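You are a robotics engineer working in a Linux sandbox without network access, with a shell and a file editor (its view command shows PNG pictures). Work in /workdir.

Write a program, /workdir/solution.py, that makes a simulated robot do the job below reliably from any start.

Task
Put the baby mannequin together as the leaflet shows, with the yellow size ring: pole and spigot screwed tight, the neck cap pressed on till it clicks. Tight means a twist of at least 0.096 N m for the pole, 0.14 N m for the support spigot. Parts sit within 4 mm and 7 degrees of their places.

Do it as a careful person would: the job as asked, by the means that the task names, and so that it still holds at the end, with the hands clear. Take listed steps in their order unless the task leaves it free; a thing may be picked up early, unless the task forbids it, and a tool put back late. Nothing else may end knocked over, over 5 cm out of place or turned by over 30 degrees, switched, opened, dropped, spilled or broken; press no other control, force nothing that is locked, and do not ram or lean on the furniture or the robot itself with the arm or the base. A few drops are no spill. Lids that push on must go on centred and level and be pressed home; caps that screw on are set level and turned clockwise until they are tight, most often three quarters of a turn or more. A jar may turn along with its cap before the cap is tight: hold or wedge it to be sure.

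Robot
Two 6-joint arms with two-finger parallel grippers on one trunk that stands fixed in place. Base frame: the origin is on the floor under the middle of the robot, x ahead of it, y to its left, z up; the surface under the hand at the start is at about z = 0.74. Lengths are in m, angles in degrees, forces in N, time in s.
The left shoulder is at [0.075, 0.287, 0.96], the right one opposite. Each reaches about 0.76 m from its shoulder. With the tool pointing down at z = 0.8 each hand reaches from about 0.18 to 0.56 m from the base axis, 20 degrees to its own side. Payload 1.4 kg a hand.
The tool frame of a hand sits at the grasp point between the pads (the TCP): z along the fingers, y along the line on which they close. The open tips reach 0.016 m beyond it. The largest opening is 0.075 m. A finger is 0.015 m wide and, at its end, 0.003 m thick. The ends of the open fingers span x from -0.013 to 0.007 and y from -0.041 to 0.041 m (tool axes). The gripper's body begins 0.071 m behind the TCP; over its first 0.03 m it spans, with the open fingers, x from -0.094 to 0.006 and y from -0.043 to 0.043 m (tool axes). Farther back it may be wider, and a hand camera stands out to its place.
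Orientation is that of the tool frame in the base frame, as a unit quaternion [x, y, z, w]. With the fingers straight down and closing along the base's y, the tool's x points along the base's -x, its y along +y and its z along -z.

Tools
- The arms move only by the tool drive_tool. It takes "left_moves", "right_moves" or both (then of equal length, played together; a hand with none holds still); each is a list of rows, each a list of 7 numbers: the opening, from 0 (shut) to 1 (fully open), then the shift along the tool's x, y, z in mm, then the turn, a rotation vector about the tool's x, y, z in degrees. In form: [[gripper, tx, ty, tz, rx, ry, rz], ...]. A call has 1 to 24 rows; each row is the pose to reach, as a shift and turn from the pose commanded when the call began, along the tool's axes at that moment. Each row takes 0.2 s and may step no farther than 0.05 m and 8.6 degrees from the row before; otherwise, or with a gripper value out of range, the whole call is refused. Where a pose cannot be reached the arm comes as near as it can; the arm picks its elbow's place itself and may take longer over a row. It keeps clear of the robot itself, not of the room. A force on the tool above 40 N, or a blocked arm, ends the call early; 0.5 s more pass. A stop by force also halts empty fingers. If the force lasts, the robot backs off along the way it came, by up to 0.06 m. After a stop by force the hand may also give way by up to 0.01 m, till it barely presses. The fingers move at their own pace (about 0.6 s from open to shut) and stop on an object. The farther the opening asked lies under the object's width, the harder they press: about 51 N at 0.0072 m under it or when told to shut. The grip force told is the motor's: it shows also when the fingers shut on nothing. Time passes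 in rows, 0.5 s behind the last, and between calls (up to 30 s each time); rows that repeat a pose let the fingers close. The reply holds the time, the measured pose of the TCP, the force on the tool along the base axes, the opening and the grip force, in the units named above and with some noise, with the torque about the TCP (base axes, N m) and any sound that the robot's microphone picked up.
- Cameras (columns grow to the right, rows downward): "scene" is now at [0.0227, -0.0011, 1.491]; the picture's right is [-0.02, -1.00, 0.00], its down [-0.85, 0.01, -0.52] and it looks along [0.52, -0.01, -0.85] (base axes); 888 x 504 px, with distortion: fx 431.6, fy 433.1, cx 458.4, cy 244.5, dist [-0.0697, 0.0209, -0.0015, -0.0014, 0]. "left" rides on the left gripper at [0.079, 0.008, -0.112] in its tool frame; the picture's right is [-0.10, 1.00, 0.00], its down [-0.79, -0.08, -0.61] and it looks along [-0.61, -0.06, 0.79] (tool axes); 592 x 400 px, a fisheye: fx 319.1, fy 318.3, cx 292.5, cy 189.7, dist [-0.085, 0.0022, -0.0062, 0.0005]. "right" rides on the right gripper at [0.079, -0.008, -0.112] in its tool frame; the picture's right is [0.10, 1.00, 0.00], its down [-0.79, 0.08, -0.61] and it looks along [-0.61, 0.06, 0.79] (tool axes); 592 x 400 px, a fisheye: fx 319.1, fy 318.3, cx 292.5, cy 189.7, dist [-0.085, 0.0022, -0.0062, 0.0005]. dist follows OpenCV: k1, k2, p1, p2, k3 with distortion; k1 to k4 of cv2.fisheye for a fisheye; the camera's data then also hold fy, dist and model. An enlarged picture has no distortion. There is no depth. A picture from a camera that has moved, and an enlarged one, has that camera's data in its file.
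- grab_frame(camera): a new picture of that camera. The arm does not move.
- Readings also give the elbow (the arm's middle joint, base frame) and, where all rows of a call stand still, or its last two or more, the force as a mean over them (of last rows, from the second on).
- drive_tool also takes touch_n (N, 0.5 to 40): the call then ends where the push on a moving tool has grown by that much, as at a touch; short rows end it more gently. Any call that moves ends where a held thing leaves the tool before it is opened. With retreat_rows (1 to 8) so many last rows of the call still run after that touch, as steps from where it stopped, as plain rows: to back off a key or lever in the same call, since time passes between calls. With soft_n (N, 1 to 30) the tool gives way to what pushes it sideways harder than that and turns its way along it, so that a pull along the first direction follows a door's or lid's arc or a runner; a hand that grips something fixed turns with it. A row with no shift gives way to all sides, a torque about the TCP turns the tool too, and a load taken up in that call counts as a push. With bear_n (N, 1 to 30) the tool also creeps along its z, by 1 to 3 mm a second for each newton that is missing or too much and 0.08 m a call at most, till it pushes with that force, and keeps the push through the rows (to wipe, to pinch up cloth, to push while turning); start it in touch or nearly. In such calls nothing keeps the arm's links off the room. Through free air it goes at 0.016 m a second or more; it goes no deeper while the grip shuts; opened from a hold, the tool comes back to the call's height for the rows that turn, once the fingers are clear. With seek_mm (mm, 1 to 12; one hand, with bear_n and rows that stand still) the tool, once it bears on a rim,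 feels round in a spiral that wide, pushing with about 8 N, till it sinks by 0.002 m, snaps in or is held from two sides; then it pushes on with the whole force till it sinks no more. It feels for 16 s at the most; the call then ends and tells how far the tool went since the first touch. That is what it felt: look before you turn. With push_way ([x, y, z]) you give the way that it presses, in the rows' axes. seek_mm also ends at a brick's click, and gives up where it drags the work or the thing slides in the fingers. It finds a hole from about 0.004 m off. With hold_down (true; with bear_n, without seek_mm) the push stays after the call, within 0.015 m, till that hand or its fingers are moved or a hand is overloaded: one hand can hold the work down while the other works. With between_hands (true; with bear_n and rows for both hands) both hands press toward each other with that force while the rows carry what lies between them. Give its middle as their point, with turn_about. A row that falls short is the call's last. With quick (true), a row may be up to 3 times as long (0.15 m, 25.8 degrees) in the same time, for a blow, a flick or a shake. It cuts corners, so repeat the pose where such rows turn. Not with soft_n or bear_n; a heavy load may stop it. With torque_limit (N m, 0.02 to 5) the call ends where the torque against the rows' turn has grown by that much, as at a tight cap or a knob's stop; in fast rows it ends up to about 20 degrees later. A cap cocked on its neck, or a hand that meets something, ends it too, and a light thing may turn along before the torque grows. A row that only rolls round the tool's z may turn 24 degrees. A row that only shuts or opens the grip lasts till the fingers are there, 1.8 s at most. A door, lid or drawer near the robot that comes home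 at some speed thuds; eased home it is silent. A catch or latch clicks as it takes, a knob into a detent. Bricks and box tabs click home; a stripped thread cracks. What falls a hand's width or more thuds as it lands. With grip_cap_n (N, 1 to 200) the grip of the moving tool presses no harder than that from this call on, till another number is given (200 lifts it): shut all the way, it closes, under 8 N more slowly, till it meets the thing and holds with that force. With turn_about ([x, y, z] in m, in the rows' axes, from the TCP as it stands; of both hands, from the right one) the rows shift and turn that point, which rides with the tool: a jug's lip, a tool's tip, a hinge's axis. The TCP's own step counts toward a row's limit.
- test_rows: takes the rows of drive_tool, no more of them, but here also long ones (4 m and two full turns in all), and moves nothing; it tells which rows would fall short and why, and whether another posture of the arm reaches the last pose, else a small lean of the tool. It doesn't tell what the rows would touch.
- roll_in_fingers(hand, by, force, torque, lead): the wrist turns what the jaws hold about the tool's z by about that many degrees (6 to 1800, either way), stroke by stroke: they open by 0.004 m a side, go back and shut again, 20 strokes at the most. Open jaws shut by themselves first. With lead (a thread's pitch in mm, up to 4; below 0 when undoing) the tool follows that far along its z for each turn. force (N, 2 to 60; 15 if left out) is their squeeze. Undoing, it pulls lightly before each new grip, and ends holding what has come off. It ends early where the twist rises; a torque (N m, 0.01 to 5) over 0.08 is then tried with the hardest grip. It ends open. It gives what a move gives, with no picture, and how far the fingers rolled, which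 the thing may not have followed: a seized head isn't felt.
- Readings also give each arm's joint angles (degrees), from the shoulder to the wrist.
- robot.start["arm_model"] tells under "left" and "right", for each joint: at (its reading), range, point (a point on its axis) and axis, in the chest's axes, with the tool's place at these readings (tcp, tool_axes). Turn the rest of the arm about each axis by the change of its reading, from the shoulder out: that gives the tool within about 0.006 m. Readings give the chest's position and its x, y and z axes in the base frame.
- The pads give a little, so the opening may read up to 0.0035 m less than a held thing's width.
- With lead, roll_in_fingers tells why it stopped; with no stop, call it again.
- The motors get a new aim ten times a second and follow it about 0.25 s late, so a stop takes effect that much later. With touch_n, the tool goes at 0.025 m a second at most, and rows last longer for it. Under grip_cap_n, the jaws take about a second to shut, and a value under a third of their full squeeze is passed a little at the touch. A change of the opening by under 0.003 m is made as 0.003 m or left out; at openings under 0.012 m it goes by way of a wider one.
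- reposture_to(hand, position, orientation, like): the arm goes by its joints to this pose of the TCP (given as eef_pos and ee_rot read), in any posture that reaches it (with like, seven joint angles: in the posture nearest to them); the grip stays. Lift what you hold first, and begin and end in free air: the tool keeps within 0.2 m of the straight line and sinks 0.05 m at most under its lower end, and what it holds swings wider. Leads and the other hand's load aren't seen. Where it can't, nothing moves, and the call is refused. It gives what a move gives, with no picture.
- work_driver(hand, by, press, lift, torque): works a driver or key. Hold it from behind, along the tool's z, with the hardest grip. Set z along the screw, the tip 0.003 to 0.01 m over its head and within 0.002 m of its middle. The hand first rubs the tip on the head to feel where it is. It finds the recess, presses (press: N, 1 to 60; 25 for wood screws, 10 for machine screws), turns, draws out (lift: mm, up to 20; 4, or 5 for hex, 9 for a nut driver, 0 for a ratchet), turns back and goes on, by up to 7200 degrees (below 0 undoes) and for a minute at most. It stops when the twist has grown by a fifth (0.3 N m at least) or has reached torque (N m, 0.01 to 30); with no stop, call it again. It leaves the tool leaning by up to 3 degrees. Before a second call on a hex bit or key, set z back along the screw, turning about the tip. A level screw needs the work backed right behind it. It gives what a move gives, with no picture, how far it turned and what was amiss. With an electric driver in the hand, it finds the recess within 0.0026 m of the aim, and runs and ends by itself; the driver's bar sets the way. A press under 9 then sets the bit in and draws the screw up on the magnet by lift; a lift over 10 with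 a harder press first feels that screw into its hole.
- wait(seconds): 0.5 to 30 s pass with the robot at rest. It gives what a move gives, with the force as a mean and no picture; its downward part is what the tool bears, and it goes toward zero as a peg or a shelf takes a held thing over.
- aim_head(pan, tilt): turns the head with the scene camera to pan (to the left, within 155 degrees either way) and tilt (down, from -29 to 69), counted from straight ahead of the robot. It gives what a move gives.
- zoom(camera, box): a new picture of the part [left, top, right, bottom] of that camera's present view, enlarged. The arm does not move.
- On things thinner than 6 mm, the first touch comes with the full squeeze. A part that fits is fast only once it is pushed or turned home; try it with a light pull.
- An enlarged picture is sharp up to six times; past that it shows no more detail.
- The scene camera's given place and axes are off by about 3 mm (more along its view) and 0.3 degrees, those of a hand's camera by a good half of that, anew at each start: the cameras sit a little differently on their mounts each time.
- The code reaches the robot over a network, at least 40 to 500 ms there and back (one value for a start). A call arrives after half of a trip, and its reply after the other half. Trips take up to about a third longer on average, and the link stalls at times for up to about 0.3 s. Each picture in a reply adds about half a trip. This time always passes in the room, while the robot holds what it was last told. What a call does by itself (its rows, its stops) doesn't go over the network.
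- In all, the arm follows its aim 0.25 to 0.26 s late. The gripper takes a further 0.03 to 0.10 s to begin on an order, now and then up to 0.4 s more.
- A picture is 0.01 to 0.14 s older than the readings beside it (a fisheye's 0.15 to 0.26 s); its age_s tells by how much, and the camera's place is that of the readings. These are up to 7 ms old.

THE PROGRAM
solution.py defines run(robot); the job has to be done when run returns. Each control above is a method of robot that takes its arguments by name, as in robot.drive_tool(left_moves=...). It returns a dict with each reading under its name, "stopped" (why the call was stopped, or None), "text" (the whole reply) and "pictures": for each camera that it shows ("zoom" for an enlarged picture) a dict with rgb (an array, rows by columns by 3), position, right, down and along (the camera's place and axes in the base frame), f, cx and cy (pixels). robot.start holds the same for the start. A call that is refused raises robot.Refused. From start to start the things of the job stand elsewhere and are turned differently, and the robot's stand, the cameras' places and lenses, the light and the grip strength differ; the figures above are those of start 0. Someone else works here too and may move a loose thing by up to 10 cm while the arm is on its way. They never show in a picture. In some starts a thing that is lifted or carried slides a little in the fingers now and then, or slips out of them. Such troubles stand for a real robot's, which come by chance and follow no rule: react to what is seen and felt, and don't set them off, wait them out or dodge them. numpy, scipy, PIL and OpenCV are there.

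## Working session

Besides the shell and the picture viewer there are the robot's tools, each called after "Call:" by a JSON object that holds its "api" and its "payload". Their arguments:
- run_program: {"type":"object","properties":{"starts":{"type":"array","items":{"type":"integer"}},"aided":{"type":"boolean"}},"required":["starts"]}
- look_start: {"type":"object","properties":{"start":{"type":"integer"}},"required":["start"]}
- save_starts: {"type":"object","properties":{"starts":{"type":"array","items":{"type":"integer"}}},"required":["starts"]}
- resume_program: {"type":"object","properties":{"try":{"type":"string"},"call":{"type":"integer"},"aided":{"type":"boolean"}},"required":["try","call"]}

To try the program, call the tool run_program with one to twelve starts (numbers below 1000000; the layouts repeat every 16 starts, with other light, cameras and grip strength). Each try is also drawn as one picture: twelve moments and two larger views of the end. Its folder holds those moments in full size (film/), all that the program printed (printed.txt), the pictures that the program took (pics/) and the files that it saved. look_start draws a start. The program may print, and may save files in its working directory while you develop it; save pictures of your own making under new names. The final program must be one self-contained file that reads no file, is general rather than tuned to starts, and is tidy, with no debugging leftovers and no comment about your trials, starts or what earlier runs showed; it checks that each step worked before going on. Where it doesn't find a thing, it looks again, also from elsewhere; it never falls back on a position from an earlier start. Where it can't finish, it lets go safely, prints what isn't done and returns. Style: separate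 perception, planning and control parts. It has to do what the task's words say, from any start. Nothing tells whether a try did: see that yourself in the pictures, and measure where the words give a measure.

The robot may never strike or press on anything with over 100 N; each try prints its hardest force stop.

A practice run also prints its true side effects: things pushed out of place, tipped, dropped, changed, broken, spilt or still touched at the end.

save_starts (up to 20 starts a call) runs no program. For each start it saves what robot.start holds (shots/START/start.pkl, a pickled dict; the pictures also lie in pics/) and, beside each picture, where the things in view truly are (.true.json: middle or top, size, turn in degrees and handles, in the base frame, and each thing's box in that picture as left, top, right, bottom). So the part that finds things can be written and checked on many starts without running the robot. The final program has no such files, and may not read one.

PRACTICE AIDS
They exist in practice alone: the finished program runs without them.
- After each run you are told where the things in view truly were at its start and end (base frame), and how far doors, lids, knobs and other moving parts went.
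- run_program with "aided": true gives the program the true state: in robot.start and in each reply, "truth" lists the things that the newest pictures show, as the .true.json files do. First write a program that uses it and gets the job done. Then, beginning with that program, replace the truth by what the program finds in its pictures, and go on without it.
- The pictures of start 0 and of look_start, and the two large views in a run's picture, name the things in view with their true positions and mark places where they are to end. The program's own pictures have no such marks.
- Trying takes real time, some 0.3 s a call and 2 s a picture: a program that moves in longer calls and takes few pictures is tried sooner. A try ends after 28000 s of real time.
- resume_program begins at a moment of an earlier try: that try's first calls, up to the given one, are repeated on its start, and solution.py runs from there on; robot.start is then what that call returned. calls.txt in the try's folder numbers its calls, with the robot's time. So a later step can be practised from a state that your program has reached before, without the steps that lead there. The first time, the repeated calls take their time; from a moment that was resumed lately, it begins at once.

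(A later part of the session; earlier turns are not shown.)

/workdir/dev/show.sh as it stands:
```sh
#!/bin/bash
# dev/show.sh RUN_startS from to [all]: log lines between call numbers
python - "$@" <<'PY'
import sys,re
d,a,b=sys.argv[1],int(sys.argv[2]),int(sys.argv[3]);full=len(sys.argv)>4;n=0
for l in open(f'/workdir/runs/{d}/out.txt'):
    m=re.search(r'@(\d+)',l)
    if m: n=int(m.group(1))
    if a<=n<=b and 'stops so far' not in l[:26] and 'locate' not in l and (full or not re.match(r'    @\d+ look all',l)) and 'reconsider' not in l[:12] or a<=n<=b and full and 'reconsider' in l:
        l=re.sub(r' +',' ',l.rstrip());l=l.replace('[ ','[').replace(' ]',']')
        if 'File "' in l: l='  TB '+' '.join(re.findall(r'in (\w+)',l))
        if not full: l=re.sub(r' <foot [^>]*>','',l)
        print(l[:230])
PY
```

View /tmp/m.png

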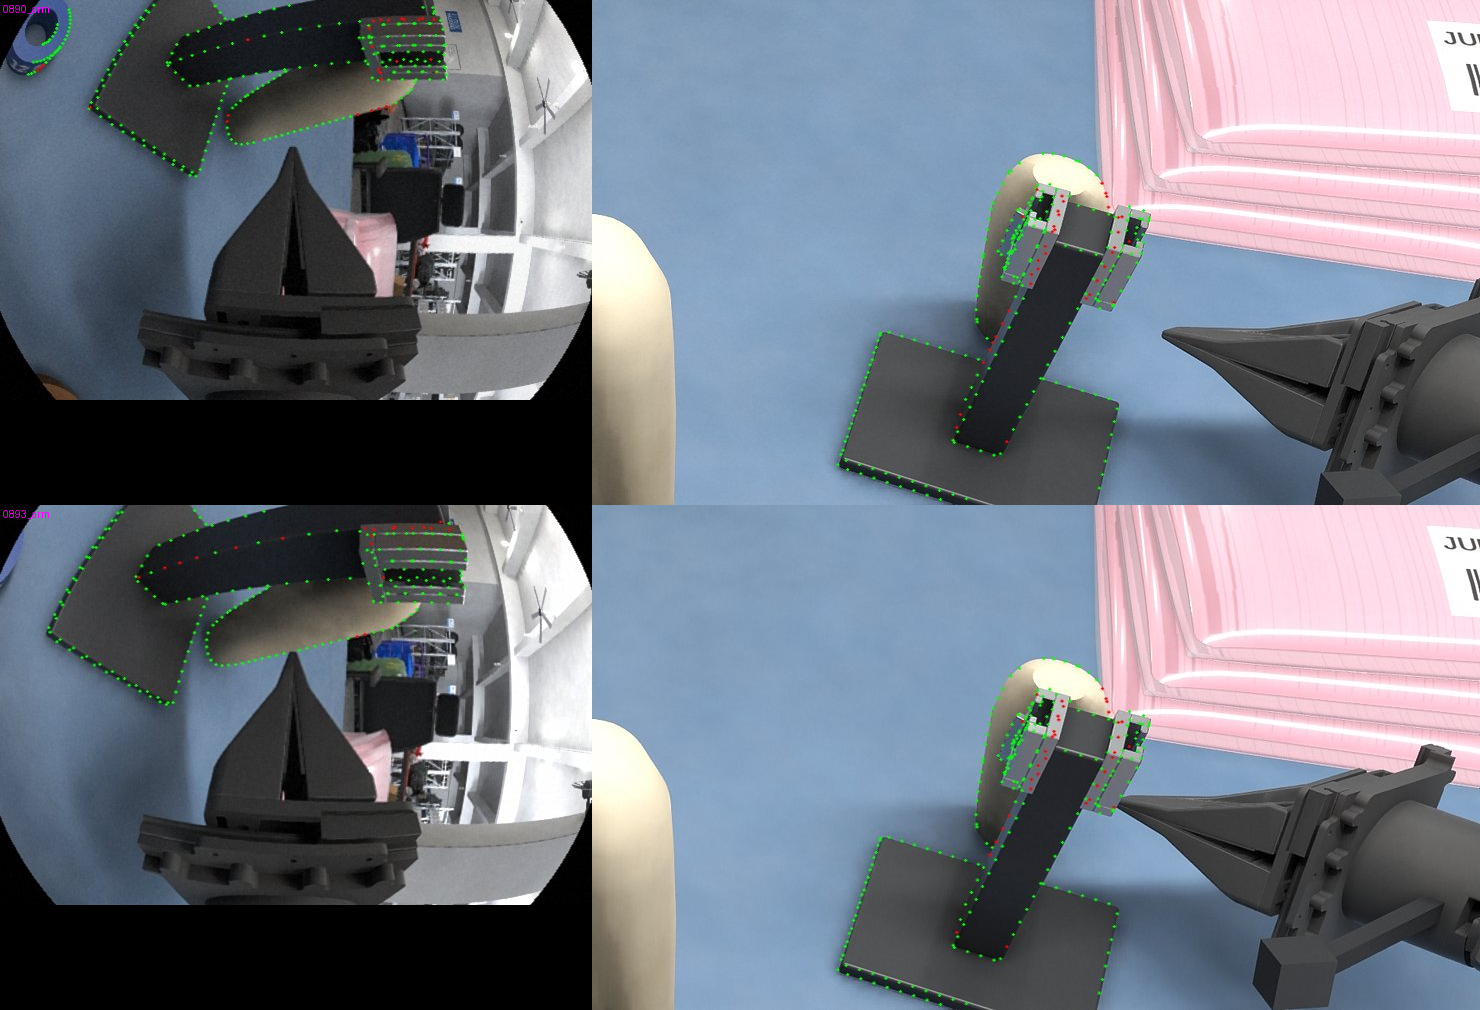

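```bash
cd /workdir; export OMP_NUM_THREADS=1 OPENBLAS_NUM_THREADS=1; cat src/50_room.py; grep -n "LIMB\|FINGER" src/1*.py src/4*.py | head -20; dev/show.sh 035_start94 240 570 | cut -c1-200 | grep -v -E 'hover|slid|lowered|drawn|align'
```

```text
# ======================================================================================
# Planning: clearance and paths
# ======================================================================================

AROUND = unit([way for way in itertools.product((-1, 0, 1), repeat=3) if any(way)])


class Room:
    """What one arm has to keep clear of: the table, the things, the other arm and the stand."""
    FAR = 0.04
    STAND = np.array([0.16, 0.92])

    def __init__(self, hand, table, bodies, other=None):
        self.hand, self.table, self.other = hand, table, other
        self.heights = table.unknown_heights()
        points = [apply(b.world(), cloud(b.shape)) for b in bodies] + [np.zeros((1, 3))]
        self.tree = cKDTree(np.concatenate(points), balanced_tree=False)

    def gaps(self, actual, on_tool):
        """For each posture, the least gap to the table, and that to anything else."""
        centres, radii = self.hand.balls(actual, on_tool)
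        x, y, z = np.moveaxis(centres, -1, 0)
        gaps = np.full(x.shape, self.FAR)
        for chosen in (radii < 0.015, radii >= 0.015):
            reach = self.FAR + radii[chosen].max()
            gaps[..., chosen] = self.tree.query(centres[..., chosen, :], distance_upper_bound=reach)[0]
        gaps = np.minimum(gaps, z - self.heights[self.table.index(centres)])
        stand = np.minimum(np.maximum(x - self.STAND[0], z - self.STAND[1]), np.hypot(x, y) - 0.12)
        stand[..., :len(LINK_BALLS[1])] = np.inf
        gaps = np.minimum(gaps, stand)
        if self.other is not None:
            near = (np.abs(centres - self.other[:, :3].mean(0)) < np.ptp(self.other[:, :3], axis=0) + 0.1).all(-1)
            gaps[near] = np.minimum(gaps[near], (cdist(centres[near], self.other[:, :3]) - self.other[:, 3]).min(1))
        return (z - radii).min(-1) - TABLE_Z, np.minimum((gaps - radii).min(-1), self.FAR)

    def gap(self, actual, on_tool):
        return np.minimum(*self.gaps(actual, on_tool))

    def way_out(self, move, opening):
        """The straight move, as like this one as may be, on which the tool keeps clear of things."""
        hand = self.hand
        ways = unit(np.concatenate([[unit(move)]] + [unit(move) + share * AROUND for share in (0.35, 0.9, 2.5)]))
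        moves = np.concatenate([ways * norm(move) * share for share in (1, 0.5)])
        actual = hand.rough(poses(np.eye(3), moves[:, None] * np.linspace(0, 1, 8)[1:, None]) @ hand.tool.T)
        usable = hand.margin(actual).min(1) > min(hand.margin(hand.actual()) - 0.5 * DEG, 0)
        if not usable.any():
            return np.zeros(3)
        moves, gaps = moves[usable], self.gap(actual[usable], hand.cargo(opening)) / MM
        worth = gaps.min(1).clip(None, 2) + gaps.clip(None, 8).mean(1) / 3 + 5 * moves @ move / (move @ move)
        return moves[worth.argmax()]


class Route:
    """Finds an arm's way to a true posture, by two trees that grow toward each other.

    The gap to be kept narrows toward both ends. A load stays over the table, a bulky one upright.
    """
    LEVERS = np.array([0.5, 0.5, 0.45, 0.25, 0.2, 0.15])
    STRIDE = 0.1

    def __init__(self, room, goal, opening):
        self.room, self.hand, self.random = room, room.hand, np.random.default_rng(0)
        self.ends, self.on_tool = np.array([self.hand.actual(), goal]), self.hand.cargo(opening)
        self.end_gaps = room.gap(self.ends, self.on_tool) - 1.5 * MM
        self.bulky = self.hand.load is not None and self.hand.load.shape.radius > 0.085
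        self.wanted = self.steepness = None

    def find(self):
        """True postures along the way, the closer together the nearer they are to things."""
        for self.wanted, self.steepness, effort in ((0.02, 0.3, 400), (0.012, 0.25, 700), (0.006, 0.15, 1500),
                                                    (0.004, 0.03, 1500)):
            path = self.ends if self.passable(*self.ends) else self.search(effort)
            if path is not None:
                return np.concatenate([self.paced(a, b) for a, b in itertools.pairwise(self.shorten(path))])
        raise Trouble("found no free way for the arm")

    def length(self, a, b):
        return norm((a - b) * self.LEVERS)

    def between(self, a, b):
        return np.linspace(a, b, int(self.length(a, b) / (0.4 * self.wanted + 0.004)) + 2)

    def tools(self, actual):
        return self.hand.base() @ self.hand.linkage.forward(actual)

    def free(self, way):
        travel, load = self.length(way[:, None], self.ends), self.hand.load
        need = np.maximum(self.end_gaps + 7 * self.wanted * travel,
                          np.minimum(self.end_gaps + self.steepness * travel, 2 * MM))
        free = self.room.gap(way, self.on_tool) >= np.minimum(need.min(1), self.wanted)
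        if load is not None:
            T, table = self.tools(np.r_[way, self.ends]) @ load.T, self.room.table
            inside, rise = table.inside[table.index(T[:, :3, 3])], T[:, 2, 2]
            free &= inside[:-2] > min(*inside[-2:], 0.05) - 0.01
            free &= (rise[:-2] > min(*rise[-2:], np.cos(12 * DEG)) - 0.01) | (not self.bulky)
        return free

    def passable(self, a, b):
        way = self.between(a, b)[:0:-1]
        return all(self.free(way[k::4]).all() for k in range(min(4, len(way))))

    def exits(self, end):
        """Postures straight up from an end, or back along its tool, or both; one list for each way."""
        T = self.tools(end)
        ways = unit([UP, -T[:3, 2], UP - T[:3, 2], UP - T[:3, 2] * (2, 2, 0)])
        return self.hand.rough(poses(np.eye(3), ways[:, None] * np.array([0.02, 0.04, 0.08, 0.14])[:, None]) @ T)

    def stations(self, count):
        """Postures scattered about the way, near its ends, and anywhere before the robot."""
        random, (A, B), size = self.random, self.tools(self.ends), 12 * count
        t = random.uniform(-0.3, 1.3, size).clip(0, 1)[:, None]
        near = random.choice([0.25, 0.6, 1.0, 1.5], size)[:, None]
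        R = A[:3, :3] @ Rotation.from_rotvec(t * rotvec(A[:3, :3].T @ B[:3, :3])).as_matrix()
        turns = random.normal(0, 0.45, (size, 3)) * near * (not self.bulky, not self.bulky, 1)
        p = A[:3, 3] + t * (B - A)[:3, 3] + near * random.uniform((-0.2, -0.15, -0.08), (0.1, 0.15, 0.3), (size, 3))
        actual = self.hand.rough(poses(Rotation.from_rotvec(turns).as_matrix() @ R, p))
        if not self.bulky:
            actual[::8] = random.uniform((-70, -40, 30, -80, 20, -110), (90, 70, 150, 85, 160, 110),
                                         actual[::8].shape) * DEG
        return actual[self.hand.margin(actual) > 3 * DEG][:count]

    def grow(self, tree, target):
        """Adds to a tree one stride toward the target, if there is room for it."""
        nodes, parents = tree
        lengths = self.length(np.array(nodes), target)
        i = lengths.argmin()
        way = self.between(nodes[i], nodes[i] + (target - nodes[i]) * min(self.STRIDE / (lengths[i] + 1e-9), 1))[1:]
        count = np.r_[self.free(way), False].argmin()
        if count >= min(len(way), 2):
            nodes.append(way[count - 1])
            parents.append(i)
        return count == len(way)

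    def search(self, effort):
        trees = [([end], [0]) for end in self.ends]
        for (nodes, parents), end in zip(trees, self.ends):
            for line in self.exits(end):
                last = 0
                for q in itertools.takewhile(lambda q: self.hand.margin(q) > 2 * DEG, line):
                    if not self.passable(nodes[last], q):
                        break
                    nodes.append(q)
                    parents.append(last)
                    last = len(nodes) - 1
        for k, station in enumerate(self.stations(effort)):
            one, other = trees[k % 2], trees[1 - k % 2]
            size = len(one[0])
            self.grow(one, station)
            while len(one[0]) > size and self.grow(other, one[0][-1]):
                if self.length(other[0][-1], one[0][-1]) < 1e-6:
                    return self.branch(*trees[0])[::-1] + self.branch(*trees[1])[1:]
        return None

    @staticmethod
    def branch(nodes, parents):
        path = [len(nodes) - 1]
        while path[-1]:
            path.append(parents[path[-1]])
        return [nodes[i] for i in path]

    def shorten(self, path):
        for _ in range(2 if len(path) > 2 else 0):
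            marks = [path[0]] + [q for a, b in itertools.pairwise(path) for q in np.linspace(a, b, 4)[1:]]
            path, i = [marks[0]], 0
            while i < len(marks) - 1:
                i = next((k for k in range(len(marks) - 1, i + 1, -1) if self.passable(marks[i], marks[k])), i + 1)
                path.append(marks[i])
            path = path[::-1]
        return path

    def paced(self, a, b):
        way = self.between(a, b)
        gaps = minimum_filter1d(self.room.gap(way, self.on_tool), 5)
        rows = np.cumsum(self.length(way[1], way[0]) / (gaps.clip(2 * MM) + 8 * MM))
        shares = np.interp(np.linspace(rows[0], rows[-1], int(rows[-1] - rows[0]) + 2), rows, np.linspace(0, 1, len(way)))
        return a + shares[1:, None] * (b - a)
src/15_parts.py:27:LIMB = np.array([(59.8, 15.5, 16.9, -106.5), (55.2, 18.9, 19.8, -89), (41.9, 22.3, 23.2, -39.4),
src/15_parts.py:33:    material, rings = rod(CREAM, LIMB[:, 1:].tolist(), sides=24)
src/15_parts.py:34:    rings[:, :, 0] += np.r_[LIMB[0, 0], LIMB[:, 0], LIMB[-1, 0]][:, None] * MM
src/15_parts.py:77:FINGER = np.array([(-54, -60, 12, 18.5), (-40, -42.3, 10.7, 14.4), (-20, -31, 8.7, 8), (0, -18.4, 6.5, 4.8),
src/15_parts.py:83:    rings = [[(high, t, z), (low, t, z), (low, 0, z), (high, 0, z)] for z, low, high, t in FINGER]
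src/45_hand.py:23:FINGER_BALLS = np.concatenate([chain_of_balls((low + r, r, z), (6.5 - r, r, z), r, count)
src/45_hand.py:28:FINGERS = {side: finger(side) for side in (1, -1)}
src/45_hand.py:46:    side = FINGER_BALLS + (0, min(opening, OPEN) / 2, 0, 0)
src/45_hand.py:71:        self.fingers = [Body("finger", FINGERS[side], np.eye(4), self.tool) for side in (1, -1)]
 trimmed [-0.05 0.54 -0.43 -6.79 -1.8 -2.14]
 width 32.3 34.0 53.9
plan yellow @250 cpu84 1.46 ['r w34 t38'] True [461 159 762]
 @273 look* all 0.66 r0.7 yellow [0.54, 0.44, 0.0] n89 d7.7/2.5 <yellow [464 159 771] y23 t0 err [-8.2 -3.4 3.1] t2> foot [0.74, 0.73, 0.84] n244 d0.4/0.6
 @273 look* all 0.68 r0.6 yellow [0.69, 0.24, 0.0] n33 d0.9/2.0 <yellow [464 159 771] y23 t0 err [-1.5 1.2 -5.2] t19> foot [0.74, 0.73, 0.84] n264 d0.4/0.6
 @273 seen True [0.56 -0.19 -55.04] of 55 [1.4 1. 0.]
 seat True 0.51 0.59 <yellow [464 159 771] y23 t0 err [-2.4 0.5 1.2] t0> <pole [464 159 795] y148 t0 err [-1.9 0.6 1.5] t0>
===== spigot1 @278 sim 493 real 876 cpu 90
set aside arm
plan arm @285 cpu131 0.32 ['r w42 t43'] True [595 -370 741]
 trimmed [0.62 -0.57 0.48 4.61 2.1 -2.14]
 width 40.9 42.09 53.7
 HEARD stopped in row 6 (right hand): the held thing left the tool; the commanded pose is now the measured one
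PRINT The spigot: the arm has slipped out of the fingers.
  TB line command rows
===== trouble @297 sim 556 real 1009 cpu 139
===== spigot1 @300 sim 564 real 1016 cpu 140
 seek 1 ['<arm [525 14 763] y163 t103 err [-1.9 0.2 1.8] t102>']
set aside arm
plan arm @318 cpu196 0.83 ['r w49 t37'] True [374 -349 741]
plan arm @323 cpu204 2.91 ['r w46 t45'] True [374 -349 741]
 trimmed [-0.22 -4.62 -1.03 8.32 1.41 -5.4]
 width 44.9 46.32 54.2
plan arm @343 cpu212 0.01 ['r w47 t49'] True [374 -349 741]
 put down [-2.24 1.89 4.25 4.28 9.18 0.29]
plan spigot @355 cpu232 inf [] False False
 @368 look DENIED all 0.62 r0.9 spigot [0.16, 0.0] n11 d6.5/5.8 <spigot [693 -55 752] y-33 t95 err [2.5 -24.5 -2.3] t99>
 @368 look* DENIED all 0.66 r0.9 spigot [0.23, 0.0] n13 d16.9/5.9 <spigot [693 -55 752] y-33 t95 err [10.1 -23.7 -5.6] t92>
PRINT The spigot: the spigot is not where it was.
  TB fetch confirm
===== trouble @368 sim 716 real 1323 cpu 252
===== spigot1 @372 sim 730 real 1335 cpu 253
 @377 look* all 0.43 spigot [0.43] n8 d7.1/8.4 <spigot [693 -55 752] y-33 t95 err [-6.1 -22.1 -0.9] t87>
plan spigot @377 cpu254 9.23 ['r w20 t41'] False [580 -356 756]
set aside waist
plan waist @382 cpu293 1.35 ['l w50 t60'] True [630 150 741]
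 trimmed [0.35 0.6 0.98 -5.87 -5.4 -2.88]
 width 49.5 50.0 54.2
plan waist @396 cpu296 0.09 ['l w52 t60'] True [630 150 741]
 put down [-3.2 -1.16 -0.49 -1.21 3.34 2.15]
set aside waist
plan waist @408 cpu338 0.77 ['l w50 t50'] True [370 490 741]
 trimmed [0.34 -0.42 0.93 -3.2 -10.44 1.34]
 width 49.8 50.0 54.3
 @420 look* all 0.72 l1.1 waist [0.67, 0.77] n106 d0.8/0.5 <waist [628 151 819] y-60 t1 err [-2.3 0.1 0.9] t1>
plan waist @420 cpu341 0.08 ['l w52 t50'] True [370 490 741]
 put down [-2.64 -1.26 -0.87 -4.32 3.28 2.04]
plan spigot @433 cpu360 inf [] False False
 @447 look DENIED all 0.48 l2.2 spigot [0.38, 0.18] n21 d7.2/4.5 <spigot [707 -73 752] y-42 t95 err [-11.2 -21.4 -1.6] t91>
 @447 look* DENIED all 0.49 l2.1 spigot [0.39, 0.35] n33 d26.1/41.8 <spigot [707 -73 752] y-42 t95 err [-10.5 -15.5 -3.8] t74>
PRINT The spigot: the spigot is not where it was.
  TB fetch confirm
===== trouble @447 sim 929 real 1696 cpu 375
===== spigot1 @451 sim 943 real 1708 cpu 376
plan spigot @456 cpu384 inf [] False False
 @460 look DENIED all 0.51 r2.1 spigot [0.34, 0.3] n34 d3.9/9.0 <spigot [707 -73 752] y-42 t95 err [-12.7 -21.4 2.4] t98>
 @460 look* all 0.57 r2.5 spigot [0.62, 0.32] n60 d16.0/19.6 <spigot [707 -73 752] y-42 t95 err [-5.5 -7.6 -0.6] t98>
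PRINT The spigot: a pose is out of reach.
  TB line np solve
===== trouble @463 sim 972 real 1765 cpu 393
===== spigot1 @467 sim 984 real 1776 cpu 394
set aside arm
plan arm @472 cpu447 0.3 ['r w42 t39'] True [555 40 795]
 trimmed [-1.42 0.24 -2.36 -2.59 -3.29 1.06]
 width 40.6 42.09 54.2
 @493 look* all 0.71 r1.2 arm [0.6, 0.62] n37 d1.9/1.7 <arm [525 14 803] y165 t104 err [-2.6 -0.3 1.3] t103>
plan arm @493 cpu457 0.05 ['r w43 t38'] True [645 -309 795]
 @497 look* all 0.73 r2.7 arm [0.59, 0.75] n55 d0.5/1.9 <arm [611 -329 804] y-149 t103 err [-2.4 -1.9 0.2] t102>
 put down [2.61 3.44 -1.09 -1.54 -1.65 1.91]
plan spigot @505 cpu467 inf [] False False
 @526 look DENIED all 0.52 l3.5 spigot [0.36, 0.48] n28 d9.3/18.3 <spigot [715 -92 752] y-54 t95 err [-19.2 -21.6 -4.5] t92>
 @526 look* DENIED all 0.50 l3.3 spigot [0.42, 0.28] n34 d19.4/30.6 <spigot [715 -92 752] y-54 t95 err [-17.6 -22. -4.1] t87>
PRINT The spigot: the spigot is not where it was.
  TB fetch confirm
===== trouble @526 sim 1122 real 2047 cpu 477
===== spigot1 @529 sim 1133 real 2057 cpu 479
plan spigot @534 cpu480 8.94 ['r w27 t46'] False [456 -23 756]
 @539 look DENIED all 0.54 r0.1 spigot [0.27, 0.45] n30 d3.4/2.1 <spigot [715 -92 752] y-54 t95 err [-23.2 -24.7 4.5] t89>
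 @539 look* DENIED all 0.54 r0.1 spigot [0.23, 0.5] n25 d9.4/17.5 <spigot [715 -92 752] y-54 t95 err [-21.1 -24.6 5.7] t101>
PRINT The spigot: the spigot is not where it was.
  TB fetch confirm
===== trouble @539 sim 1143 real 2080 cpu 483
===== spigot1 @542 sim 1155 real 2090 cpu 483
plan spigot @547 cpu485 9.69 ['r w27 t49'] False [456 -23 756]
 @552 look DENIED all 0.52 r0.1 spigot [0.25, 0.42] n27 d1.7/4.7 <spigot [715 -92 752] y-54 t95 err [-22.6 -24.3 2.9] t89>
 @552 look* DENIED all 0.52 r0.1 spigot [0.19, 0.43] n23 d7.8/12.1 <spigot [715 -92 752] y-54 t95 err [-22.3 -24.7 5.6] t97>
PRINT The spigot: the spigot is not where it was.
  TB fetch confirm
===== trouble @552 sim 1165 real 2115 cpu 488
===== spigot1 @555 sim 1177 real 2125 cpu 489
plan spigot @560 cpu490 9.67 ['r w20 t49'] False [456 -23 756]
plan spigot @565 cpu507 inf [] False False
PRINT The spigot: found no way to handle the spigot.
  TB do fetch
===== trouble @565 sim 1187 real 2178 cpu 513
ABORTED
END sim 1187.1 real 2178 cpu 513 MB 887 {'drive_tool': (321, 1033), 'aim_head': (1, 2), 'grab_frame': (95, 140), 'zoom': (148, 165)}
```

View /workdir/runs/035_start94/film.png

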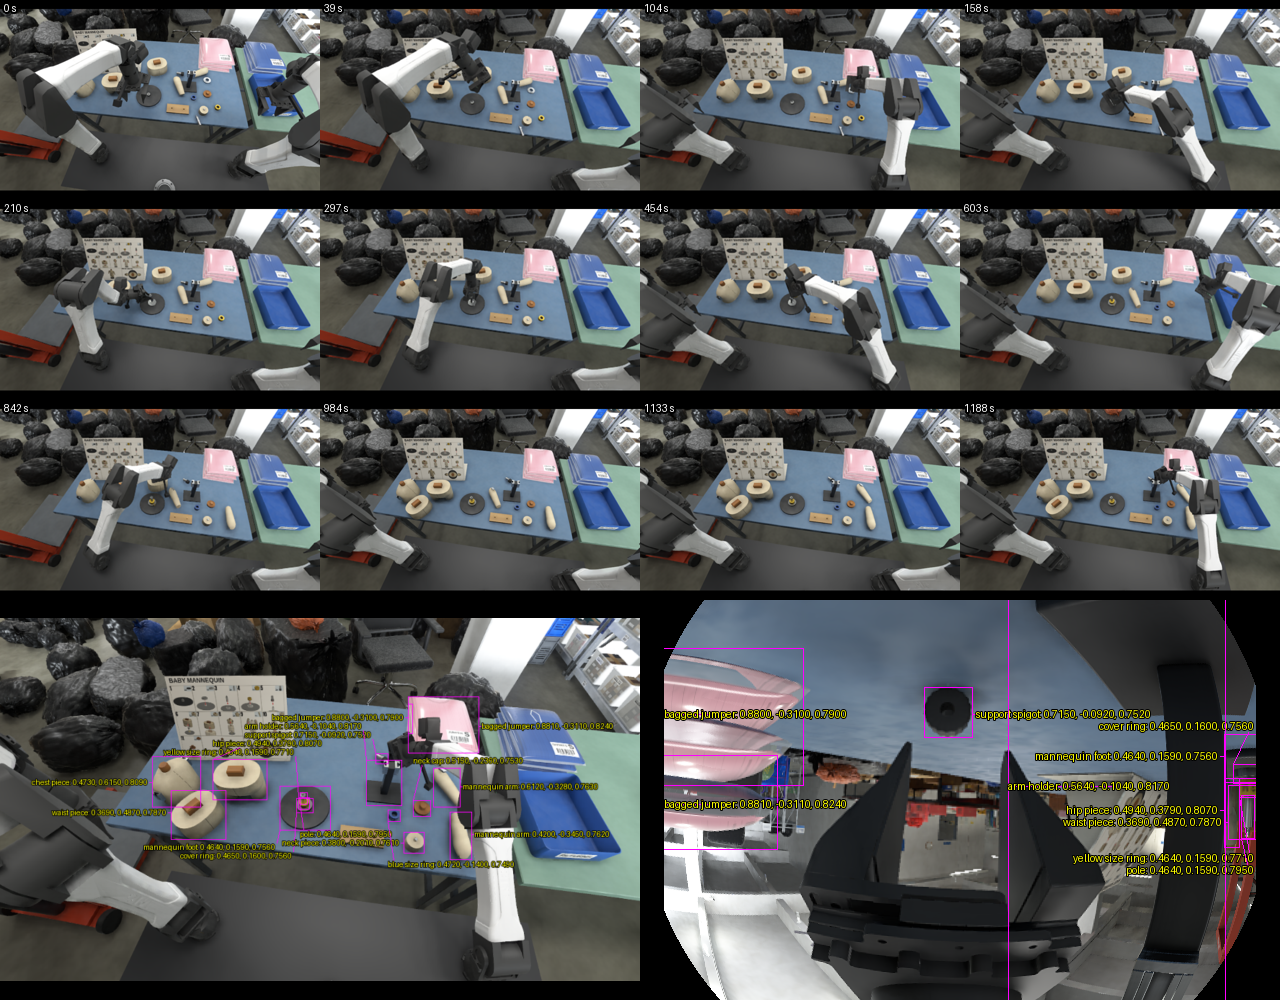

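```bash
cd /workdir; export OMP_NUM_THREADS=1 OPENBLAS_NUM_THREADS=1; cat src/15_parts.py | sed -n 1,85p; sed -n 1,66p src/45_hand.py; cat src/16_rests.py
```

```text
def ring(material, sections, sides=32):
    return loft(material, sections + sections[:1], sides)


def torso(sections):
    return rod(CREAM, sections, sides=48, power=2.4)


def tenon(z):
    return block(WOOD, [(25, 14, z), (25, 14, z + 19.7), (22.1, 11.1, z + 24)])


def slots(x, top):
    """The two upright T-slots on opposite sides, their back faces at a distance x."""
    walls = []
    for at in (np.eye(4), turn(UP * np.pi)):
        walls += [box(STEEL, (x - 3, x), (-14, 14), (top - 35, top), at),
                  box(STEEL, (x, x + 7.9), (-14, 14), (top - 35, top - 31), at)]
        for side in (1, -1):
            walls += [box(STEEL, (x, x + 7.9), sorted((side * 8.5, side * 14)), (top - 31, top), at),
                      box(STEEL, (x + 5, x + 7.9), sorted((side * 4.5, side * 8.5)), (top - 31, top), at)]
    return walls


# The sections of a mannequin arm: offset from the tab's face, half length, half width, height.
LIMB = np.array([(59.8, 15.5, 16.9, -106.5), (55.2, 18.9, 19.8, -89), (41.9, 22.3, 23.2, -39.4),
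                 (31.4, 24.2, 25.2, -1), (29.1, 22.5, 23.9, 17.5), (25.1, 17.2, 20.1, 30.2),
                 (18.6, 9, 11.7, 38.7)])


def limb():
    material, rings = rod(CREAM, LIMB[:, 1:].tolist(), sides=24)
    rings[:, :, 0] += np.r_[LIMB[0, 0], LIMB[:, 0], LIMB[-1, 0]][:, None] * MM
    return material, rings


def stud(z, top):
    return rod(STEEL, [(3.9, z), (3.9, top - 1.6), (3.05, top)], sides=16)


SHAPES = {
    "foot": Shape(rod(BLACK, [(85, 0), (85, 8.5), (83.8, 10)], sides=64),
                  rod(STEEL, [(11.8, 10), (11.8, 22)]), stud(22, 33)),
    "cover": Shape(ring(STEEL, [(12.5, 0), (27, 0), (27, 9), (20, 9), (20, 12), (12.5, 12)], 40)),
    "pole": Shape(loft(STEEL, [(0, 14), (4.2, 14), (4.2, 0), (9, 0), (9, 55), (0, 55)]), stud(55, 66)),
    "yellow": Shape(ring(YELLOW, [(9.5, 0), (17, 0), (17, 18), (9.5, 18)])),
    "blue": Shape(ring(BLUE, [(9.5, 0), (17, 0), (17, 18), (9.5, 18)])),
    "spigot": Shape(loft(BLACK, [(0, 12), (4.2, 12), (4.2, 0), (13.55, 0), (13.55, 19.8), (0, 19.8)]),
                    rod(STEEL, [(10, 19.8), (10, 49.6), (7.05, 53.7)])),
    "hip": Shape(torso([(77.7, 55.3, 62), (78.3, 58.1, 79.5), (75.3, 59.3, 110.3)]), tenon(110.3),
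                 *[rod(CREAM, [(28.9, 32.8, 0), (31.4, 44.3, 62)], at=shift(EX * side * 47 * MM))
                   for side in (1, -1)]),
    "waist": Shape(torso([(75.1, 59, 0), (74.7, 60.1, 25), (73.4, 59.2, 50), (72.3, 57.3, 70.3)]),
                   tenon(70.3)),
    "chest": Shape(torso([(72.2, 57.2, 0), (73.3, 55.4, 29), (74.4, 50.3, 60), (74.1, 43.2, 82.4),
                          (69.4, 38.2, 95.4), (38.9, 28.1, 115.3)]),
                   rod(WOOD, [(14.9, 115.3), (14.9, 132.8), (12.1, 137)]), *slots(75.3, 85)),
    "arm": Shape(limb(), box(STEEL, (0, 3), (-7.4, 7.4), (0, 27))),
    "neck": Shape(rod(CREAM, [(27.15, 0), (27, 34)], sides=40),
                  rod(STEEL, [(5.9, 34), (5.9, 41), (4.5, 43)], sides=20)),
    "cap": Shape(rod(WOOD, [(27.6, 0), (27.6, 10)], sides=40),
                 rod(WOOD, [(11.8, 10), (6.8, 13.8), (11.1, 18), (11.1, 25), (9.1, 26.7)], sides=24)),
    "board": Shape(box(BOARD, (-70, 70), (-30, 30), (0, 11.2)),
                   *[rod(BOARD, [(3.8, 11.2), (3.8, 23), (2.8, 24)], sides=16, at=shift(EX * side * 38 * MM))
                     for side in (1, -1)]),
    "holder": Shape(box(BLACK, (-60, 60), (-45, 45), (0, 6.3)),
                    box(BLACK, (-11.4, 11.4), (-13.2, 13.2), (6.3, 148.6)), *slots(16, 155)),
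    "leaflet": Shape(box(PAPER, (0, 3), (-213, 213), (2, 306), turn(EY * 31 * DEG)),
                     box(PAPER, (0, 190), (-213, 213), (0, 3))),
}

MASSES = {"foot": 1.35, "cover": 0.05, "pole": 0.09, "yellow": 0.015, "spigot": 0.08, "hip": 0.28, "waist": 0.15,
          "chest": 0.38, "arm": 0.05, "neck": 0.03, "cap": 0.02}

# The sections of a finger in the tool frame: z, from x, to x, thickness.
FINGER = np.array([(-54, -60, 12, 18.5), (-40, -42.3, 10.7, 14.4), (-20, -31, 8.7, 8), (0, -18.4, 6.5, 4.8),
                   (13, -7.6, 6.2, 3.2), (16, -4.4, 6.1, 2.3)])


def finger(side):
    """One finger with its gripping face at y = 0."""
    rings = [[(high, t, z), (low, t, z), (low, 0, z), (high, 0, z)] for z, low, high, t in FINGER]
    rings = np.array([[np.mean(rings[0], 0)] * 4, *rings, [np.mean(rings[-1], 0)] * 4]) * MM
    return Shape((BLACK, rings if side > 0 else (rings * [1, -1, 1])[:, ::-1]))

# ======================================================================================
# Perception: where a hand truly is
# ======================================================================================

def balls(*rows):
    return np.array(rows, float).reshape(-1, 4) * MM


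def chain_of_balls(a, b, radius, count):
    return balls(*[(*p, radius) for p in np.linspace(a, b, count)])


# Balls (x, y, z, radius) that cover the links, the gripper's body and one finger.
LINK_BALLS = {1: chain_of_balls((20, 0, 100), (20, 0, 264), 48, 4),
              2: chain_of_balls((-40, 0, 290), (-40, 0, 509), 42, 7),
              3: balls((-40, 0, 545, 38), (-40, 0, 583, 38), (-70, 0, 583, 38), (-100, 0, 583, 38))}
CAMERA_CORNERS = apply(pose(rot(EY * -37.7 * DEG), (85, 0, -120.5)),
                       list(itertools.product((-5.5, 5.5), (-13, 0, 13), (-4.5, 4.5))))
PALM_BALLS = np.r_[balls(*[(x, y, -88, 19) for x in (-77, -44, -11) for y in (-27, 0, 27)]),
                   balls((-44, 0, -115, 36), (-44, 0, -145, 36), *[(*p, 7) for p in CAMERA_CORNERS]),
                   chain_of_balls((0, 0, -130), (64, 0, -123), 13, 5)]
FINGER_BALLS = np.concatenate([chain_of_balls((low + r, r, z), (6.5 - r, r, z), r, count)
                               for z, low, r, count in ((14, -5, 1.8, 3), (9, -9.5, 2, 4), (3, -14, 2.3, 4),
                                                        (-4, -19, 2.7, 4), (-12, -25, 3.4, 4),
                                                        (-22, -32, 4.5, 4), (-33, -40, 6, 4),
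                                                        (-46, -56, 8.5, 4), (-62, -94, 12, 5))])
FINGERS = {side: finger(side) for side in (1, -1)}
PALM = Shape(box(BLACK, (-94, 12), (-62, 62), (-100, -55)),
             rod(BLACK, [(38, -200), (38, -100)], sides=12, at=shift(EX * -44 * MM)))
CAMERA = Shape(box(BLACK, (62, 96), (-24, 24), (-130, -94)), box(BLACK, (-10, 62), (-14, 14), (-142, -114)))
LINKS = {1: Shape(rod(OTHER, [(50, 0), (50, 310)], sides=10, at=shift(EX * 20 * MM))),
         2: Shape(rod(OTHER, [(46, 250), (46, 550)], sides=10, at=shift(EX * -40 * MM))),
         3: Shape(box(OTHER, (-130, 0), (-40, 40), (509, 622)))}
OPEN = 0.075


def cover_balls(shape, T):
    """Balls that cover a shape's surface, in the frame where it has the pose T."""
    spacing = np.sqrt(shape.areas.sum() / 160)
    points = apply(T, cloud(shape, spacing))
    return np.c_[points, np.full(len(points), 0.3 * spacing)]


def tool_balls(opening):
    side = FINGER_BALLS + (0, min(opening, OPEN) / 2, 0, 0)
    return np.r_[PALM_BALLS, side, side * (1, -1, 1, 1)]


class Hand:
    """An arm's readings, and a running estimate of how the true arm differs from them.

    The differences are: an offset of each joint, a shift and turn of the shoulder, the joints'
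    give under weight, their backlash, a shift of the tool, and a rest that fades with travel.
    """
    OFFSET, SHOULDER, GIVE, LASH, TOOL, REST = (slice(6 * i, 6 * i + 6) for i in range(6))
    USUAL = np.r_[0, 0.008, -0.005, 0.045, 0, 0, 0.011, 0, -0.003, 0, -0.018, 0,
                  0, 0.001, 0.001, 0.011, 0.011, 0, -0.0023, -0.0015, 0, -0.0013, -0.002, -0.0015,
                  np.zeros(12)]
    SPREAD = np.r_[0.015, 0.018, 0.02, 0.035, 0.035, 0.04, 0.008, 0.005, 0.005, 0.005, 0.008, 0.004,
                   1e-6, 0.001, 0.002, 0.008, 0.008, 1e-6, [0.001] * 6,
                   [0.0007] * 3, [0.003] * 3, [0.001] * 3, [0.003] * 3]

    def __init__(self, name, start):
        self.name, self.side = name, 1 if name == "left" else -1
        self.linkage = Linkage(self.side, start["arm_model"][name]["range"])


def resting(shape, down):
    """The pose in which a shape lies on the table with this side down, its middle over the origin."""
    R = rot(swing(down, -UP)) if down[2] < 0.999 else rot(EX * np.pi)
    middle = R @ shape.centre
    return pose(R, (-middle[0], -middle[1], TABLE_Z - (shape.corners @ R[2]).min()))


def lying(shape, roll):
    """The same for a long shape that lies on its side, rolled so far."""
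    downs = [heading(roll) * np.cos(a) + UP * np.sin(a) for a in np.arange(-35, 36) * DEG]
    weight = np.average(shape.middles, 0, shape.areas)
    return resting(shape, min(downs, key=lambda down: ((shape.corners - weight) @ down).max()))


RESTS = {name: [resting(SHAPES[name], -UP)] for name in SHAPES}
RESTS.update({name: [lying(SHAPES[name], 0)] for name in ("pole", "spigot")})
RESTS["arm"] = [lying(SHAPES["arm"], roll * DEG) for roll in range(0, 360, 30)]

# In how many ways a thing that is not round looks the same about its z.
SYMMETRY = {"hip": 2, "waist": 2, "chest": 2, "board": 2, "holder": 2, "arm": 1, "leaflet": 1}
LYING = ("arm", "pole", "spigot")
RINGS = ("cover", "yellow")
FLAT = ("foot", "holder", "board", "yellow", "blue", "cover")
```

```bash
cd /workdir; sed -n 66,206p src/45_hand.py; cat src/53_joints.py; sed -n 1,110p src/00_head.py | grep -E '^(def|[A-Z_]+ =|class|[A-Z_, ]+ =)'
```

```text
        self.linkage = Linkage(self.side, start["arm_model"][name]["range"])
        self.shoulder = shift(np.round(start["chest position"], 3) + (0.06, 0.3 * self.side, 0))
        self.errors, self.covariance = self.USUAL.copy(), np.diag(self.SPREAD ** 2)
        self.q, self.lash, self.load = None, np.zeros(6), None
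        self.tool = Frame(np.eye(4))
        self.fingers = [Body("finger", FINGERS[side], np.eye(4), self.tool) for side in (1, -1)]
        self.palm = Body("palm", PALM, np.eye(4), self.tool)
        self.camera = Body("camera", CAMERA, np.eye(4), self.tool)
        self.links = {i: Body("link", shape, np.eye(4)) for i, shape in LINKS.items()}
        self.read(start)
        self.mount = inv(self.told(self.q)) @ View.told(start["pictures"][name])

    def told(self, q):
        """The tool's pose as the motors give it."""
        return self.shoulder @ self.linkage.forward(q)

    def read(self, reply):
        """Takes in a reply, merging its joint angles and its tool pose."""
        q = np.radians(np.delete(reply[self.name + "_joint angles"], 2))
        T, J = self.told(q), self.linkage.jacobian(q)
        R = Rotation.from_quat(reply[self.name + "_ee_rot"]).as_matrix()
        miss = np.r_[reply[self.name + "_eef_pos"] - T[:3, 3], rotvec(R @ T[:3, :3].T)]
        weights = np.repeat([0.12 * MM, 0.06 * DEG], 3) ** -2.0
        q += np.linalg.solve((J.T * weights) @ J + np.eye(6) / (0.06 * DEG) ** 2, J.T @ (weights * miss))
        if self.q is not None:
            step = q - self.q
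            self.lash = np.clip(self.lash + step / (0.15 * DEG), -1, 1)
            fade = np.ones(len(self.errors))
            fade[self.REST] = np.exp(-max(np.abs(step).max() - 0.1 * DEG, 0) / 0.5)
            self.errors *= fade
            self.covariance = self.covariance * np.outer(fade, fade) + np.diag((1 - fade ** 2) * self.SPREAD ** 2)
        self.q, self.width = q, reply[self.name + "_width"]
        self.squeeze = reply[self.name + "_finger_force"]
        self.force = np.array(reply.get(self.name + "_mean force", reply[self.name + "_force"]))
        self._place()

    def _place(self):
        self.tool.T = self.true(self.q)
        for body, side in zip(self.fingers, (1, -1)):
            body.T = shift(EY * side * self.width / 2)
        frames = self.linkage.frames(self.actual())
        for i, body in self.links.items():
            body.T = self.base() @ frames[i]

    def bodies(self):
        return [*self.fingers, self.palm, self.camera, *self.links.values()]

    def base(self):
        return self.shoulder @ untwist(self.errors[self.SHOULDER])

    def bias(self, q):
        """The true joint angles less the read ones."""
        e = self.errors
        return e[self.OFFSET] + e[self.GIVE] * self.torque(q) + e[self.LASH] * self.lash

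    def torque(self, q):
        return self.linkage.weight(q) + self.load_torque(q)

    def load_torque(self, q):
        """What the weight of the thing held puts on the joints."""
        if self.load is None:
            return np.zeros(6)
        lever = self.linkage.forward(q)[:3, :3] @ apply(inv(self.tool.T), self.load.middle())
        weight = -9.81 * MASSES[self.load.name] * UP
        return self.linkage.jacobian(q).T @ np.r_[weight, np.cross(lever, weight)]

    def jacobian(self, point, actual=None):
        """How a point of the tool shifts, and how the tool turns, with each joint."""
        actual = self.actual() if actual is None else actual
        J = self.linkage.jacobian(actual)
        J[:3] += np.cross(J[3:].T, self.linkage.forward(actual)[:3, :3] @ np.asarray(point, float)).T
        return np.kron(np.eye(2), self.base()[:3, :3]) @ J

    def true(self, q):
        e = self.errors
        return self.base() @ self.linkage.forward(q + self.bias(q)) @ untwist(e[self.TOOL] + e[self.REST])

    def rough(self, T):
        """The true joint angles for true tool poses."""
        return self.linkage.inverse(inv(self.base()) @ T)

    def solve(self, T):
        """The readings at which the tool truly has this pose; at a joint's end it leans, but keeps its place."""
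        e, linkage = self.errors, self.linkage
        actual = self.rough(T @ inv(untwist(e[self.TOOL] + e[self.REST])))
        if self.margin(actual) < -6 * DEG:
            raise Trouble("a pose is out of reach")
        q = self.reading(actual)
        beyond = q.clip(linkage.low + DEG, linkage.high - DEG) - q
        if beyond.any():
            J = self.jacobian(np.zeros(3) if self.load is None else self.load.T[:3, 3], actual)
            A = J / np.repeat([MM, 3 * DEG], 3)[:, None]
            beyond[beyond == 0] = np.linalg.lstsq(A[:, beyond == 0], -A @ beyond, rcond=None)[0]
        return q + beyond

    def reading(self, actual):
        return actual - self.bias(actual - self.bias(actual))

    def margin(self, actual):
        return self.linkage.margin(actual - self.errors[self.OFFSET])

    def _sensitivity(self):
        """How the tool's pose, along its own axes, depends on the differences."""
        actual, base = self.actual(), np.eye(6)
        T = self.linkage.forward(actual)
        J = self.linkage.jacobian(actual)
        base[:3, 3:] = np.cross(np.eye(3), T[:3, 3]).T
        into_tool = np.kron(np.eye(2), T[:3, :3].T)
        return np.c_[into_tool @ np.c_[J, base, J * self.torque(self.q), J * self.lash], np.eye(6), np.eye(6)]

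    def prior(self):
        G = self._sensitivity()
        return Prior(self.tool, G @ self.covariance @ G.T + np.diag(np.repeat([0.2 * MM, 0.04 * DEG], 3) ** 2))

    def learn(self, prior, spread):
        """Takes in the pose, and its covariance, that a fit has given the tool."""
        gain = self.covariance @ self._sensitivity().T @ prior.information
        self.errors = self.errors + gain @ prior.miss()
        self.covariance = self.covariance - gain @ (np.linalg.inv(prior.information) - spread) @ gain.T
        self._place()

    def doubt(self):
        """How far off the estimate of the grasp point may be."""
        G = self._sensitivity()[:3]
        return np.sqrt(np.trace(G @ self.covariance @ G.T))

    def actual(self):
        return self.q + self.bias(self.q)

    def cargo(self, opening):
        """The balls that cover the tool, so far open, and what it holds."""
        if self.load is None:
            return tool_balls(opening)
        return np.r_[tool_balls(self.width), cover_balls(self.load.shape, self.load.T)]

    def balls(self, actual, on_tool):
        """The centres of the balls that cover the arm at true joint angles, and their radii."""
        frames = self.linkage.frames(actual)
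        sets = [(frames[i], b) for i, b in LINK_BALLS.items()] + [(frames[5] @ self.linkage.tool, on_tool)]
        centres = [b[:, :3] @ np.swapaxes(T[..., :3, :3], -1, -2) + T[..., None, :3, 3] for T, b in sets]
        return apply(self.base(), np.concatenate(centres, -2)), np.concatenate([b[:, 3] for _, b in sets])

# ======================================================================================
# Planning: how the parts go together
# ======================================================================================

class Joint:
    """A part goes straight down onto its host: heights in mm, in the host's frame.

    mouth is where the two first meet, lip the height of that spot on the part, seat the height
    of the part's origin when it is home, and bite how deep it must be to count as entered.
    """

    def __init__(self, host, mouth, seat, bite, within, lip=0.0, ways=0, force=4.0, aside=0.0, hook=(0, 0)):
        self.host, self.ways, self.force = host, ways, force
        self.tilt, self.offset = hook[0] * DEG, hook[1] * MM
        self.bite, self.within = bite * MM, within * MM
        self.lip = np.array([0, 0, lip]) * MM
        self.seat = shift(np.array([aside, 0, seat]) * MM)
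        self.travel = (mouth - seat - lip) * MM
        self.rise = self.travel + (lip + 20) * MM


JOINTS = {
    "cover": Joint("foot", 22, 10, 4, 0.5, hook=(9, 1.8)),
    "pole": Joint("foot", 33, 27, 3, 0.4, force=2.5),
    "yellow": Joint("pole", 55, 0, 4, 0.5, force=2.5, hook=(10, 1.8)),
    "spigot": Joint("pole", 66, 60, 3, 0.4, force=2.5),
    "hip": Joint("spigot", 54, -20, 7, 0.8, lip=40),
    "waist": Joint("hip", 134.3, 110.3, 7, 0.8, ways=2),
    "chest": Joint("waist", 94.3, 70.3, 7, 0.8, ways=2),
    "arm": Joint("chest", 85, 54, 7, 0.3, ways=2, aside=76.3, force=6, hook=(-7, 2.0)),
    "neck": Joint("chest", 137, 115.3, 6.5, 0.7),
    "cap": Joint("neck", 43, 34, 2.5, 0.4),
}
ORDER = tuple(JOINTS)
# For the screwed parts: the twist that counts as tight (N m), and the height at which they are turned.
THREADS = {"pole": (0.096, 42 * MM), "spigot": (0.14, 13 * MM)}
PITCH, TURNS = 1.25 * MM, 4


def seats(name, host):
    """The poses in which a part is home on its host; the hip is to face the robot."""
    T = host.world() @ (spins(2) if name == "arm" else spins(1)) @ JOINTS[name].seat
    return poses(rot(UP * np.pi / 2), T[:, :3, 3]) if name == "hip" else T
TABLE_Z = 0.74
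MM = 0.001
DEG = np.pi / 180
EX, EY, UP = np.eye(3)
HANDS = ("left", "right")
class Trouble(Exception):
class Stopped(Trouble):
def norm(v):
def unit(v):
def rot(vector):
def rotvec(R):
def pose(R=None, p=(0, 0, 0)):
    T = np.eye(4)
def shift(v):
def turn(vector, about=(0, 0, 0)):
    R = rot(vector)
def inv(T):
def apply(T, points):
def twist(T):
def untwist(v):
def angle(a, b):
def swing(a, b):
def blend(A, B, t):
    R = A[:3, :3] @ rot(t * rotvec(A[:3, :3].T @ B[:3, :3]))
def heading(azimuth):
def wrap(a, period=2 * np.pi):
def yaw_of(T):
```

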